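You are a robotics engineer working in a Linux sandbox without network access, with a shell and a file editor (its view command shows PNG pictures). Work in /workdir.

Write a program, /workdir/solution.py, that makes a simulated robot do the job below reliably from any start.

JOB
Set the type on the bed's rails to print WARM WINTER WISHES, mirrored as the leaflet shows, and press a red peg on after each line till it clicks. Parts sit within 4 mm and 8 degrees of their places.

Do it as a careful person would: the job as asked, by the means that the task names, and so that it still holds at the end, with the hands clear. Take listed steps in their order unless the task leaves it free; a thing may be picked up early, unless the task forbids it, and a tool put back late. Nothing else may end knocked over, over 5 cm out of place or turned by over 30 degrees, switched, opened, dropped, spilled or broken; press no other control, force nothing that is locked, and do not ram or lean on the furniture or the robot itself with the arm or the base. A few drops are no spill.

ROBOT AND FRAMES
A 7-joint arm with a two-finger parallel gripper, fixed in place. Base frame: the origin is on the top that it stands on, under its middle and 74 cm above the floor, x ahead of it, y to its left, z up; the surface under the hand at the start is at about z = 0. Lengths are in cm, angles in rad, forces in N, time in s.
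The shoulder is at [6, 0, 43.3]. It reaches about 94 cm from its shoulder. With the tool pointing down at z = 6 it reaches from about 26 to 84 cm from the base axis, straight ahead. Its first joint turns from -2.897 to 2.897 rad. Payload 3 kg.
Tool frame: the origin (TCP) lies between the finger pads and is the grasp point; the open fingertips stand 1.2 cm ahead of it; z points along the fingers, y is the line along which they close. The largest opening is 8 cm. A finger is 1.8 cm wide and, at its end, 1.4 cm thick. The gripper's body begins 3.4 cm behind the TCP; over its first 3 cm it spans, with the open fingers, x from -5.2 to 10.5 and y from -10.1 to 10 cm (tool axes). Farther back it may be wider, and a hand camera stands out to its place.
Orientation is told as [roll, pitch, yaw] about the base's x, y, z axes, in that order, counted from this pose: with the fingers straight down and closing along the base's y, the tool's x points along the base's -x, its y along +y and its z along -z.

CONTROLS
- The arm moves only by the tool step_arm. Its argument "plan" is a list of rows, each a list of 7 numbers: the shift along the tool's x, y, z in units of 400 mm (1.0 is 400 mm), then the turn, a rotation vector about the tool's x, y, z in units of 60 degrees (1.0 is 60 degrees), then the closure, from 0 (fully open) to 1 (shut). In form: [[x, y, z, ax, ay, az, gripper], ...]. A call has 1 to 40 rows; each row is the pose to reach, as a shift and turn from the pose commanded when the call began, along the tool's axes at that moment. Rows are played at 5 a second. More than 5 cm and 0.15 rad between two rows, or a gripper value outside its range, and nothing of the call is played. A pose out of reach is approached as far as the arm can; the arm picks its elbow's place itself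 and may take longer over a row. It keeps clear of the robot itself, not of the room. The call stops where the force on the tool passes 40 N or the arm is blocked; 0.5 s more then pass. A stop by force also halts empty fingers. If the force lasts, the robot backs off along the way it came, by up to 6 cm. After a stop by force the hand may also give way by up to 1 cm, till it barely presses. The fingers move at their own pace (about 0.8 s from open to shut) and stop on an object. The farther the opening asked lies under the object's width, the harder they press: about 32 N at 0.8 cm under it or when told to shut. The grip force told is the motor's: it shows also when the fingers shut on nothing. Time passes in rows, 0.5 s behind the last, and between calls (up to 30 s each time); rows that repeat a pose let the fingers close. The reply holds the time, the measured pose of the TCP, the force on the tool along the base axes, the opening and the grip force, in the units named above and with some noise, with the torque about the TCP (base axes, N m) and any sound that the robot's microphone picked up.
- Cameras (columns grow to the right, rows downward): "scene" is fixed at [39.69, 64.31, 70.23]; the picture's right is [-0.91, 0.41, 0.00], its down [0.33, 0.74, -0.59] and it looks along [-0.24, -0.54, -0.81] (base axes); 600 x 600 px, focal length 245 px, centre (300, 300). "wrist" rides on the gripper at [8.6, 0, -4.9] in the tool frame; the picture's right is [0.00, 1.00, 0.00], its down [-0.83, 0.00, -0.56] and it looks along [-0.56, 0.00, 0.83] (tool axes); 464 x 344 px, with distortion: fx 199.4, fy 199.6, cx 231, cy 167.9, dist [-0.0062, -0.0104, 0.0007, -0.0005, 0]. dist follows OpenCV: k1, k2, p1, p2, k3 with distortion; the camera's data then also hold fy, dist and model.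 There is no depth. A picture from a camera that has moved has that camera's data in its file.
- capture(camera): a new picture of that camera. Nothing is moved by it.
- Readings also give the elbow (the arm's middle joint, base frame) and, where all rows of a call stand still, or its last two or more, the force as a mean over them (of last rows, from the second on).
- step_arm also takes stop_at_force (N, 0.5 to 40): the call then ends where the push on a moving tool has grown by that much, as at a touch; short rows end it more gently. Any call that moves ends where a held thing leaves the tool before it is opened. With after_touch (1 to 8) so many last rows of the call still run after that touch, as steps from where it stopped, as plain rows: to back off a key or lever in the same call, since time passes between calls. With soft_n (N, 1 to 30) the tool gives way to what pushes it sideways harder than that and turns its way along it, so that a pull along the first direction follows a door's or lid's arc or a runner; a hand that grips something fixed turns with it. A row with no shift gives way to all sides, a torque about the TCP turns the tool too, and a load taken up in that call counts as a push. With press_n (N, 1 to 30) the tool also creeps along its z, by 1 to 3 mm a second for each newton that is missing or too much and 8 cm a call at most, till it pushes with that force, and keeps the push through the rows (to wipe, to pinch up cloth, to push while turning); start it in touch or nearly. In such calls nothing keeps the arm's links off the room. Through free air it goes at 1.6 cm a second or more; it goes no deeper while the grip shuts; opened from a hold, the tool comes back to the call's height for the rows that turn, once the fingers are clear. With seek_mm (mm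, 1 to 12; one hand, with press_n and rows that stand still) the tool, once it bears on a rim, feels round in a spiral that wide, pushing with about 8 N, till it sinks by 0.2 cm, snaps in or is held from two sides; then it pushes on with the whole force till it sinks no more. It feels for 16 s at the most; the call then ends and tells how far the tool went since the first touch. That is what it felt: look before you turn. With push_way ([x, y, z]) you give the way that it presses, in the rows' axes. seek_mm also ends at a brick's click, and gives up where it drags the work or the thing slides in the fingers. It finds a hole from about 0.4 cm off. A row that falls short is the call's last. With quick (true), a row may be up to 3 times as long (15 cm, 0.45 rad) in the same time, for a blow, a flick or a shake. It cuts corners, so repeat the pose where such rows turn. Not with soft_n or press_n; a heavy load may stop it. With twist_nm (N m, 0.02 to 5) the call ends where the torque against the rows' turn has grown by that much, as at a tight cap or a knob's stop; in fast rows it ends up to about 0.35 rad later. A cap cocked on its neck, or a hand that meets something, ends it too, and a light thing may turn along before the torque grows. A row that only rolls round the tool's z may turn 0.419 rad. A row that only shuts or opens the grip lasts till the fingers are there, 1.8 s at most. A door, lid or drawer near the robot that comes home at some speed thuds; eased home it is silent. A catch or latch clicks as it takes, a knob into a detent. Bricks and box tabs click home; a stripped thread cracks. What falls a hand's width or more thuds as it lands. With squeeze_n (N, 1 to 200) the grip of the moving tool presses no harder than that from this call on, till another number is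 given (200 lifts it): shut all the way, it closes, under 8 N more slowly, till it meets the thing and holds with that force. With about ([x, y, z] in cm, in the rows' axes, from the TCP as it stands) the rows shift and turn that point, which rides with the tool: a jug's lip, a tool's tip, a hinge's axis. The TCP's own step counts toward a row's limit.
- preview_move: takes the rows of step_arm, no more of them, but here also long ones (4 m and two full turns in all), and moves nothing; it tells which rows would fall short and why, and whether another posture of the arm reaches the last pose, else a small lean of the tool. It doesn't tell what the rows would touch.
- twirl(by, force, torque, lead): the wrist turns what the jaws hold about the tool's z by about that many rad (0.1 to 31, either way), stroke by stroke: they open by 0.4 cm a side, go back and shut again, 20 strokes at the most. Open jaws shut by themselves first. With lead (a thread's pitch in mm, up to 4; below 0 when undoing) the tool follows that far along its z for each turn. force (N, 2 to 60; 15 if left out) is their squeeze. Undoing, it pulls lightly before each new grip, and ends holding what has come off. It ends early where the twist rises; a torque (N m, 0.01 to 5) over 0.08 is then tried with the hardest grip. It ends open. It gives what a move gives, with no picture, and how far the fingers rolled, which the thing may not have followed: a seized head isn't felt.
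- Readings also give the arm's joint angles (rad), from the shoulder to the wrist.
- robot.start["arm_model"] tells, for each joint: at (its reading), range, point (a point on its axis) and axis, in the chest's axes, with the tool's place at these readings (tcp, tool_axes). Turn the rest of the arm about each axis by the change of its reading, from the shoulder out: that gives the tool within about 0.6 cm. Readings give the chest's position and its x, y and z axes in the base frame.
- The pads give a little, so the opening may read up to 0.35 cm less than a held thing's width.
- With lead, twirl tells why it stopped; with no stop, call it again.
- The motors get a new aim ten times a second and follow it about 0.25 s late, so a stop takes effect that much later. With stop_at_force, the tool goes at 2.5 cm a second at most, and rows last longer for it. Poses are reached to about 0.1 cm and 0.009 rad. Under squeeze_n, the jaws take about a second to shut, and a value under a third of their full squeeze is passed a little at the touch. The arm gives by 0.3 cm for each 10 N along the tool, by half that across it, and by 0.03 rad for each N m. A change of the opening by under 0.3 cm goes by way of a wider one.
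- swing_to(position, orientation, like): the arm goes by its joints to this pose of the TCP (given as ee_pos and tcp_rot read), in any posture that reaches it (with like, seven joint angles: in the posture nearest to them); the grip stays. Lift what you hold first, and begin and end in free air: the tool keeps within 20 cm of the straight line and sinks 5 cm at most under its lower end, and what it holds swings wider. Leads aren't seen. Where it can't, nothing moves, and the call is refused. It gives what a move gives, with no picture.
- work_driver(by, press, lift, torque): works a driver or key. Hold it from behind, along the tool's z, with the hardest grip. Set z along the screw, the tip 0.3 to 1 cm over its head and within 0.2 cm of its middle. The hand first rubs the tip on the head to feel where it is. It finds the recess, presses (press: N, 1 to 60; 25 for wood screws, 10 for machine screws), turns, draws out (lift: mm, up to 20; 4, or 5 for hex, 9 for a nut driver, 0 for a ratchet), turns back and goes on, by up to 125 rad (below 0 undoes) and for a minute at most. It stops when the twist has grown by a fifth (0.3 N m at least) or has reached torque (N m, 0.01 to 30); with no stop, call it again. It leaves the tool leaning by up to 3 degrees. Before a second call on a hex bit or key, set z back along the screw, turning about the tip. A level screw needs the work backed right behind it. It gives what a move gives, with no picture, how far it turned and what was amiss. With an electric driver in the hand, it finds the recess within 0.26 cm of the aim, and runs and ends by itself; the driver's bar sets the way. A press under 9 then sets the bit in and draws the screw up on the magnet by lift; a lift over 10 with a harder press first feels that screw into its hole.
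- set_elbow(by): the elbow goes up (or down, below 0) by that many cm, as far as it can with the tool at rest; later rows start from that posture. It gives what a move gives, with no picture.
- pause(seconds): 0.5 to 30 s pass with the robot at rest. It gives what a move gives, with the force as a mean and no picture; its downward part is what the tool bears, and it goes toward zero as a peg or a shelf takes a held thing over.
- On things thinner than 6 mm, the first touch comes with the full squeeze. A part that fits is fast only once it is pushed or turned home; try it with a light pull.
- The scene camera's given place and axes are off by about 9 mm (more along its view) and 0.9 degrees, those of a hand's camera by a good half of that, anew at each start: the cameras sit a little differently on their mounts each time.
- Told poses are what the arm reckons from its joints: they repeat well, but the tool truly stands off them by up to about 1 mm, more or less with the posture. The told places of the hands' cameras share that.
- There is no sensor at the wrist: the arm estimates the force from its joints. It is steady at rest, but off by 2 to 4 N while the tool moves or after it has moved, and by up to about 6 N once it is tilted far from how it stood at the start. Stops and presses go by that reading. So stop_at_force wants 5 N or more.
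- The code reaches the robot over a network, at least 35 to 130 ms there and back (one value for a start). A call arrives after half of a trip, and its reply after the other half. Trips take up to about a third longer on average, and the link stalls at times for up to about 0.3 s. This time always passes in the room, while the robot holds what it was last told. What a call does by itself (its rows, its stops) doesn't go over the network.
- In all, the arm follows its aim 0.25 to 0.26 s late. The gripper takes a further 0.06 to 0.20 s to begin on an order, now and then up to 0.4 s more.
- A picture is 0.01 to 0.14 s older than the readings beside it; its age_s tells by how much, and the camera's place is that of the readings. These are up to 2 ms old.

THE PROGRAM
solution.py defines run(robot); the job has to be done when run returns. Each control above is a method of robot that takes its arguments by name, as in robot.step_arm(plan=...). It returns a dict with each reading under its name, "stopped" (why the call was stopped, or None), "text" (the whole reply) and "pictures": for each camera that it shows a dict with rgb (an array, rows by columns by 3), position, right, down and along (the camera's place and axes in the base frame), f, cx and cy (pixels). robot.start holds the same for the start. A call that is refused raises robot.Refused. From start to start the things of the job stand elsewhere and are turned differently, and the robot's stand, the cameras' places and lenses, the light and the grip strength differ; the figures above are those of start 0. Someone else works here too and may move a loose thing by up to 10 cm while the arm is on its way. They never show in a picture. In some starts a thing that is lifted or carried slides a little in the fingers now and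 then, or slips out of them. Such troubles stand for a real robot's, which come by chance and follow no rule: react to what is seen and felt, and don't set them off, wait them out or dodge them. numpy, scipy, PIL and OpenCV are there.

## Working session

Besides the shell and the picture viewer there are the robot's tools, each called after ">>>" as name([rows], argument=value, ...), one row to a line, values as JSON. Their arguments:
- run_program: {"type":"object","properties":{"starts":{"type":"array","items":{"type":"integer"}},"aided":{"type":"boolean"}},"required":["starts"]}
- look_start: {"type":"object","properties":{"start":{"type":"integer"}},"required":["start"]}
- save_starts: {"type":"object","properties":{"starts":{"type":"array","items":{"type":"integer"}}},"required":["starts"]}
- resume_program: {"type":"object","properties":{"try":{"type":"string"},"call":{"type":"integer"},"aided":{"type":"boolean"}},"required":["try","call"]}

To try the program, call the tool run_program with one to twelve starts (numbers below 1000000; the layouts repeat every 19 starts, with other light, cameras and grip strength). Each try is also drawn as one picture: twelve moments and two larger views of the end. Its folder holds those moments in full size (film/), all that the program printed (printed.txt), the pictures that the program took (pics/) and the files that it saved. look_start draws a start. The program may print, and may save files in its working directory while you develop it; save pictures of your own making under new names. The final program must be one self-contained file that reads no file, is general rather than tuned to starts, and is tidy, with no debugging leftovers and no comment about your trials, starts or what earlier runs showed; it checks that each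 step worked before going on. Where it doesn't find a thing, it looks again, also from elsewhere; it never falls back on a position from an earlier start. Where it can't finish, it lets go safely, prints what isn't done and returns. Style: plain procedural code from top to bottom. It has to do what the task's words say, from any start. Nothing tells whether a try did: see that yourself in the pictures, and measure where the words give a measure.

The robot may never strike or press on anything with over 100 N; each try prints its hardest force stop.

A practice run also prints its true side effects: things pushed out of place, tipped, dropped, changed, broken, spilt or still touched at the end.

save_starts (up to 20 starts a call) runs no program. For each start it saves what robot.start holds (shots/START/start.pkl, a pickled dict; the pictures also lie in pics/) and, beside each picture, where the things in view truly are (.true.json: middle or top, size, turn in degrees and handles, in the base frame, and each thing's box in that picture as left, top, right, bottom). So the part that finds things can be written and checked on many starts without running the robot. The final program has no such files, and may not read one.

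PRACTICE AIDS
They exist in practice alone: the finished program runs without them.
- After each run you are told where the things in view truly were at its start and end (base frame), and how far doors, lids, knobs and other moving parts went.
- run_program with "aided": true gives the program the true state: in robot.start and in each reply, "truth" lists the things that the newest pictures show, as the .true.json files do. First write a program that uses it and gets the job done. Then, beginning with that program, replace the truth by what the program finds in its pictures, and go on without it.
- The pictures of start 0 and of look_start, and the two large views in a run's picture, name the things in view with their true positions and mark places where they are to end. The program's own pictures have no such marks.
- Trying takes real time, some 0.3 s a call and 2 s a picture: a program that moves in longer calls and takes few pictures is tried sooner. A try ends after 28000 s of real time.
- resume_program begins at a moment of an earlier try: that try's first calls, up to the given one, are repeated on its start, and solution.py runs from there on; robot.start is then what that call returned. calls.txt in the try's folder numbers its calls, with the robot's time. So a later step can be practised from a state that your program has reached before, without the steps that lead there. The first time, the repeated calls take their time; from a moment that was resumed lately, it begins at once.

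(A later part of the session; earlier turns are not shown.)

View /workdir/a.png

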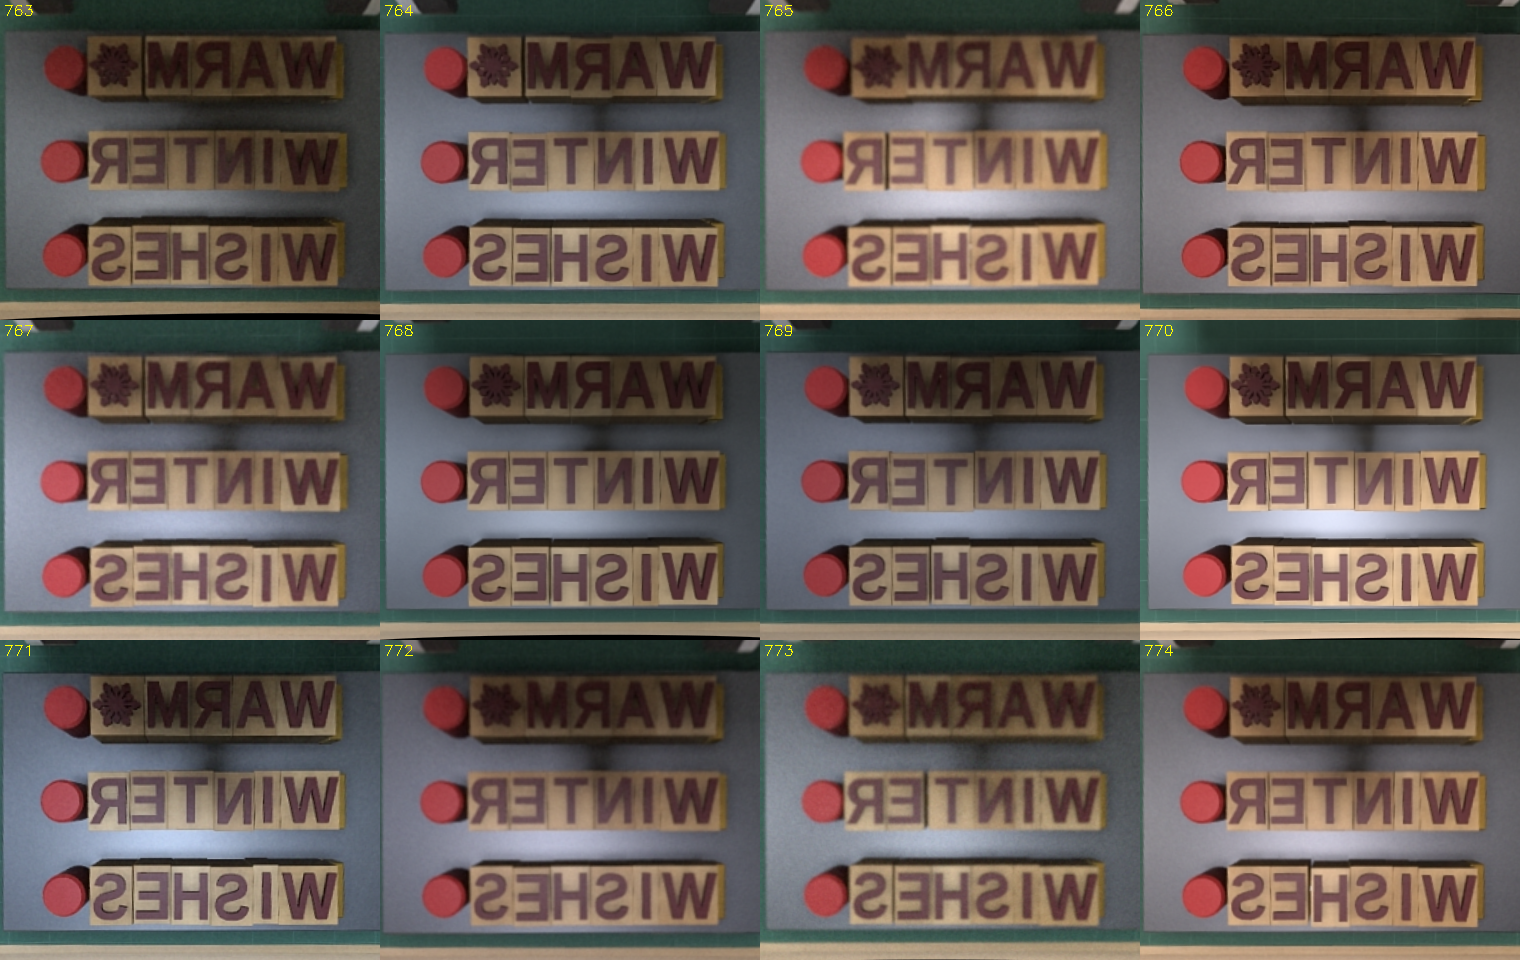

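```bash
cd /workdir && sed -n 513,800p solution.py
```

```text
# ---------------------------------------------------------------- pictures

def make_view(picture, on_hand):
    axes = Rotation.from_matrix(np.array([picture["right"], picture["down"], picture["along"]], float).T)
    rgb = np.asarray(picture["rgb"])
    return SimpleNamespace(
        told=pose(picture["position"], axes.as_matrix()), on_hand=on_hand, tool=now.tool,
        opening=now.reply["gripper_width"], rgb=rgb, maps={},
        focal=np.array([picture["f"], picture.get("fy", picture["f"])], float),
        centre=np.array([picture["cx"], picture["cy"]], float) - 0.5,
        dist=np.array(picture.get("dist", np.zeros(5)), float))


def snap(camera="wrist"):
    return make_view(now.robot.capture(camera=camera)["pictures"][camera], camera == "wrist")


def camera_of(view):
    return view.told @ now.mount if view.on_hand else view.told


def project(view, points, camera=None):
    seen = local(camera_of(view) if camera is None else camera, points)
    depth = np.maximum(seen[..., 2], 0.01)
    x, y = seen[..., 0] / depth, seen[..., 1] / depth
    square = np.minimum(x * x + y * y, 3.0)
    k1, k2, p1, p2 = view.dist[:4]
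    scale = 1 + square * (k1 + square * k2)
    return np.stack([x * scale + 2 * p1 * x * y + p2 * (square + 2 * x * x),
                     y * scale + 2 * p2 * x * y + p1 * (square + 2 * y * y)], -1) * view.focal + view.centre


def sample(image, pixels):
    """The image's values at an array of pixel places; zero outside of it."""
    flat = pixels.reshape(-1, 2).astype(np.float32)
    padded = np.resize(flat, (len(flat) // 1024 + 1, 1024, 2))
    values = cv2.remap(image, padded, None, cv2.INTER_LINEAR)
    return values.reshape(-1, *image.shape[2:])[:len(flat)].reshape(pixels.shape[:-1] + image.shape[2:])


def greenness(view):
    red, green, blue = cv2.split(cv2.GaussianBlur(view.rgb.astype(np.float32), (0, 0), 1.0) + 6)
    return np.clip(np.minimum(np.log(green / red) / 0.25, np.log(green / blue) / 0.1 + 1), 0, 1)


def find_mat(views):
    """The bed's rough pose, from the mat's green shape as the views show it from above, or None."""
    xs, ys = np.arange(-40.0, 120.0), np.arange(-80.0, 110.0)
    spots = grid(xs, ys, [MAT_TOP])
    green = np.max([sample(greenness(view), project(view, spots)) for view in views], 0)
    green = green.reshape(len(xs), len(ys)).astype(np.float32)
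    patch = grid(np.arange(-42.0, 43), np.arange(-42.0, 43), [0])
    best, bed = 0, None
    for yaw in np.radians(np.arange(0, 360, 2)):
        at = (patch @ turn(z=yaw))[:, :2]
        on_mat = np.clip((np.array(MAT_SIZE) / 2 - np.abs(at - MAT_MIDDLE)).min(1) + 0.5, 0, 1)
        on_bed = np.clip((np.array(BED_SIZE) / 2 - np.abs(at)).min(1) + 0.5, 0, 1)
        shape = on_mat - on_bed
        match = cv2.matchTemplate(green, (2 * shape - 1).reshape(85, 85).astype(np.float32), cv2.TM_CCORR)
        i, j = np.unravel_index(match.argmax(), match.shape)
        if match[i, j] / shape.sum() > best:
            best, bed = match[i, j] / shape.sum(), flat_pose(xs[i + 42], ys[j + 42], yaw)
    return bed


def view_poses(target, distances, headings, slants):
    """Tool poses whose camera sees a point clear of the fingers, and the choices that gave each."""
    choices = grid(distances, headings, slants)
    tools = []
    for distance, heading, slant in choices:
        axes = turn(z=heading) @ turn(y=SIGHT_TILT - slant) @ DOWN
        sight = axes @ [-np.sin(SIGHT_TILT), 0, np.cos(SIGHT_TILT)]
        tools.append(pose(target - distance * sight - axes @ CAMERA_AT, axes))
    return np.array(tools), choices


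def go_to_best(tools, costs, opening=None):
    """Goes to the free pose with the least cost and effort; tells its number, or None."""
    joints, reached = solve_joints(tools)
    costs = costs + shunning(tools) + posture_strain(joints) + 0.3 * np.abs(joints - now.joints).max(1)
    order = [k for k in np.argsort(costs) if reached[k]]
    order = [k for k, room in zip(order, free_room(tools[order], joints[order], 8.0)) if room > 1.0] if order else []
    for k in order[:4]:
        if travel(tools[k], joints[k], opening):
            return k
    return None


def look_at(target, distance, slant, heading=None):
    """A wrist picture of a point, taken as nearly as can be from the distance and the side asked for."""
    headings = (heading or 0.0) + np.radians(np.arange(-180, 180, 20))
    distances, slants = distance + np.array([0, 4, 9, 15]), slant + np.arange(-0.5, 0.6, 0.25)
    tools, choices = view_poses(target, distances, headings, slants)
    costs = 0.12 * (choices[:, 0] - distance) + 1.5 * np.abs(choices[:, 2] - slant)
    if heading is not None:
        costs += np.abs(choices[:, 1] - heading)
    return [] if go_to_best(tools, costs, 8.0) is None else [snap()]


# ---------------------------------------------------------------- fitting models to edges

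def tones(view):
    """The picture on a scale where its grain is about even."""
    if "tones" not in view.maps:
        view.maps["tones"] = np.sqrt(cv2.GaussianBlur(view.rgb.astype(np.float32), (0, 0), 0.5) + 4)
    return view.maps["tones"]


def open_view(view, margin=5):
    """1 where the picture shows the room and not the robot's hand."""
    if ("open", margin) not in view.maps:
        mask = np.ones(view.rgb.shape[:2], np.uint8)
        if view.on_hand:
            points = finger_points(view.opening)
            for side in (-1, 1):
                for near, far in zip(FINGER_SECTIONS, FINGER_SECTIONS[1:]):
                    piece = points[(points[:, 1] * side >= 0) & np.isin(points[:, 2], (near[0], far[0]))]
                    corners = cv2.convexHull(project(view, carry(view.tool, piece)).astype(np.int32))
                    cv2.fillConvexPoly(mask, corners, 0)
            body = carry(view.tool, [(2.2, 0, -3.7)])
            mask[int(project(view, body)[0, 1]):] = 0
        mask = cv2.erode(mask, np.ones((2 * margin + 1,) * 2, np.uint8)).astype(np.float32)
        mask[[0, -1]] = mask[:, [0, -1]] = 0
        view.maps["open", margin] = mask
    return view.maps["open", margin]


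def edge_points(segments, spacing, inset=0.0):
    """Points along straight edges, the edges' directions there and each point's edge number."""
    points, directions, numbers = [], [], []
    for number, (start, end) in enumerate(np.asarray(segments, float)):
        length = np.linalg.norm(end - start)
        count = max(1, round((length - 2 * inset) / spacing))
        along = inset + (np.arange(count) + 0.5) * (length - 2 * inset) / count
        points.append(start + along[:, None] * unit(end - start))
        directions.append(np.tile(unit(end - start), (count, 1)))
        numbers += [number] * count
    return np.vstack(points), np.vstack(directions), np.array(numbers)


def outline(middle, size, height):
    """The four edges of a level rectangle, counterclockwise."""
    corners = np.array([(-1, -1), (1, -1), (1, 1), (-1, 1)]) * np.array(size) / 2 + middle
    corners = np.c_[corners, np.full(4, height)]
    return np.stack([corners, np.roll(corners, -1, 0)], 1)


def hidden(eye, points, solids):
    """Which points have one of the solids between them and the eye."""
    result = np.zeros(len(points), bool)
    for frame, half in solids:
        start, way = local(frame, eye), (points - eye) @ frame[:3, :3] + 1e-9
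        a, b = (-half - start) / way, (half - start) / way
        enter, leave = np.minimum(a, b).max(1), np.maximum(a, b).min(1)
        result |= (enter < leave) & (enter < 0.995) & (leave > 0)
    return result


def seek_edges(view, image, points, directions, reach, signed=False, margin=5):
    """Searches across each projected edge point for the strongest step of the image.

    Gives the places found, the normals there and the steps' strengths, zero where
    nothing is seen. A signed search wants the image to fall to the edge's right.
    """
    pixels = project(view, points)
    along = unit(project(view, points + 0.05 * directions) - pixels)
    normals = along[:, ::-1] * [-1, 1]
    offsets = np.arange(-reach - 1, reach + 1.01, 0.5)
    spots = pixels[:, None] + offsets[:, None] * normals[:, None]
    profile = sum(sample(image, spots + shift * along[:, None]) for shift in (-1, 0, 1)) / 3
    steps = profile[:, :-2] - profile[:, 2:]
    steps = np.maximum(steps, 0) if signed else np.linalg.norm(steps, axis=-1)
    peaks = (steps[:, 1:-1] >= steps[:, :-2]) & (steps[:, 1:-1] > steps[:, 2:])
    peaks &= sample(open_view(view, margin), spots[:, 2:-2]) > 0.99
    worth = peaks * steps[:, 1:-1] * np.exp(-0.7 * (offsets[2:-2] / reach) ** 2)
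    best, rows = worth.argmax(1), np.arange(len(points))
    before, peak, after = (steps[rows, best + k] for k in range(3))
    offset = offsets[best + 2] + 0.25 * (after - before) / np.maximum(2 * peak - before - after, 1e-6)
    strength = np.where((worth[rows, best] > 0) & (sample(open_view(view, margin), pixels) > 0.99), peak, 0)
    return pixels + np.clip(offset, -reach, reach)[:, None] * normals, normals, strength


def edge_misses(view, points, found, camera=None):
    places, normals, weights = found
    return ((project(view, points, camera) - places) * normals).sum(1) * weights


# ---------------------------------------------------------------- the bed, the leaflet and the camera's mount

def tint(view, mix):
    return tones(view) @ np.float32(mix) / tones(view).mean(2)


def bed_edges(view, bed, reach, with_mat):
    """Points on the edges of the bed, its stops and the mat, and where the view shows them."""
    segments = [outline(MAT_MIDDLE, MAT_SIZE, MAT_TOP), outline((0, 0), BED_SIZE, BED_EDGE)[:, ::-1]]
    segments += [outline((STOP_FACE + STOP_SIZE[0] / 2, rail), STOP_SIZE, STOP_TOP) for rail in RAILS]
    points, directions, numbers = edge_points(np.vstack(segments), 0.7, 0.25)
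    spots, directions = carry(bed, points), directions @ bed[:3, :3].T
    camera = camera_of(view)
    eye = camera[:3, 3]
    behind = ((eye - spots) * np.cross(UP, directions)).sum(1)
    usable = (local(camera, spots)[:, 2] > 3) & (np.linalg.norm(spots - eye, axis=1) < 45)
    usable &= ~hidden(eye, spots, [(part.pose, part.size / 2 + 0.3) for part in now.parts])
    green = usable & (((numbers < 4) & with_mat) | ((numbers // 4 == 1) & (behind < 0.5)))
    brass = usable & (numbers >= 8) & (behind > -0.5) & (reach < 6)
    kept, found = [np.zeros((0, 3))], [(np.zeros((0, 2)), np.zeros((0, 2)), np.zeros(0))]
    for chosen, mix, least in ((green, (-0.75, 1, -0.25), 0.025), (brass, (0.5, 0.5, -1), 0.04)):
        if chosen.any():
            places, normals, strength = seek_edges(view, tint(view, mix), spots[chosen], directions[chosen],
                                                   reach, signed=True, margin=15 if reach > 10 else 5)
            seen = strength > least
            kept.append(points[chosen][seen])
            found.append((places[seen], normals[seen], np.ones(seen.sum())))
    return np.vstack(kept), [np.concatenate(column) for column in zip(*found)]


def calibrate(views):
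    """Fits the wrist camera's place on its mount and the bed's pose; tells whether they fit."""
    values = np.r_[np.zeros(6), now.bed[:2, 3], yaw_of(now.bed)]
    spread = np.array([1, 1, 1, 0.02, 0.02, 0.02, 10, 10, 1])
    prior = values.copy()
    for reach in (24, 14, 8, 4, 2, 2):
        seen = [bed_edges(view, now.bed, reach, True) for view in views]

        def misses(values):
            mount, bed = nudge(values[:6]), flat_pose(*values[6:])
            return np.concatenate([edge_misses(view, carry(bed, points), found, view.told @ mount)
                                   for view, (points, found) in zip(views, seen)] + [(values - prior) / spread])

        fit = least_squares(misses, values, loss="soft_l1", f_scale=max(0.4, reach / 8), x_scale=spread, max_nfev=12)
        values = fit.x
        now.mount = nudge(values[:6])
        now.mat = now.bed = flat_pose(*values[6:])
    return len(fit.fun) > 120 * len(views) / 2 and np.median(np.abs(fit.fun)) < 0.75


def follow_bed(views):
    """Updates the poses of the bed and of the type that is set, if the views show that the bed has been pushed."""
    prior = values = np.r_[now.bed[:2, 3], yaw_of(now.bed)]
    for reach in (24, 14, 8, 4, 2, 2):
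        seen = [(view, *bed_edges(view, flat_pose(*values), reach, False)) for view in views]
        fit = least_squares(lambda values: np.concatenate(
            [edge_misses(view, carry(flat_pose(*values), points), found) for view, points, found in seen]
            + [(values - prior) / (1, 1, 0.1)]), values, loss="soft_l1", f_scale=max(0.4, reach / 8))
        values = fit.x
    bed = flat_pose(*values)
    if len(fit.fun) > 80 and np.median(np.abs(fit.fun)) < 0.75 and not alike(bed, now.bed, 0.1, 0.01):
        for part in now.parts:
            if part.slot:
                part.pose = bed @ np.linalg.inv(now.bed) @ part.pose
        now.bed = bed


def leaflet_pose(x, y, yaw):
    return now.bed @ flat_pose(x, y, yaw) @ pose(axes=turn(x=np.pi / 2 - LEAFLET_LEAN))


def find_leaflet(views):
    """The leaflet's pose, fitted to its foot and lower sides, where its paper meets the table's wood."""
    half = LEAFLET_SIZE[0] / 2
    corners = np.array([(half, 5, 0), (half, 0, 0), (-half, 0, 0), (-half, 5, 0)])
    points, directions, _ = edge_points(np.stack([corners[:-1], corners[1:]], 1), 0.6, 0.4)
    choices = grid(np.arange(-14, 14.1, 1), LEAFLET_FOOT[1] + np.arange(-5, 5.1, 1), (-0.08, -0.04, 0, 0.04, 0.08))
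    beside = points + np.array([1, -1])[:, None, None] * np.cross(UP, directions)
    spots = np.array([carry(leaflet_pose(*values), beside) for values in choices])
    contrast = 0
    for view in views:
        pixels = project(view, spots)
        wood, paper = np.moveaxis(sample(tint(view, WARM), pixels), 1, 0)
        usable = (sees(view, spots, 45) & (sample(greenness(view), pixels) < 0.3)).all(1)
        contrast = contrast + (usable * np.clip(wood - paper, -0.1, 0.1)).sum(1)
    prior = values = choices[contrast.argmax()]
    for reach in (12, 6, 3):
        seen = []
        for view in views:
            spots = carry(leaflet_pose(*values), points)
            places, normals, strength = seek_edges(view, tint(view, (1, 0, -1)), spots,
                                                   directions @ leaflet_pose(*values)[:3, :3].T, reach, signed=True)
            good = (strength > 0.02) & (np.linalg.norm(spots - camera_of(view)[:3, 3], axis=1) < 45)
            paper = sample(greenness(view), places + 3 * normals) < 0.3
            seen.append((view, points[good & paper], (places[good & paper], normals[good & paper], 1.0)))
        values = least_squares(lambda values: np.concatenate(
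            [edge_misses(view, carry(leaflet_pose(*values), kept), found) for view, kept, found in seen]
            + [(values - prior) / (3, 3, 0.1)]), values, loss="cauchy", f_scale=reach / 4).x
    return leaflet_pose(*values)
```

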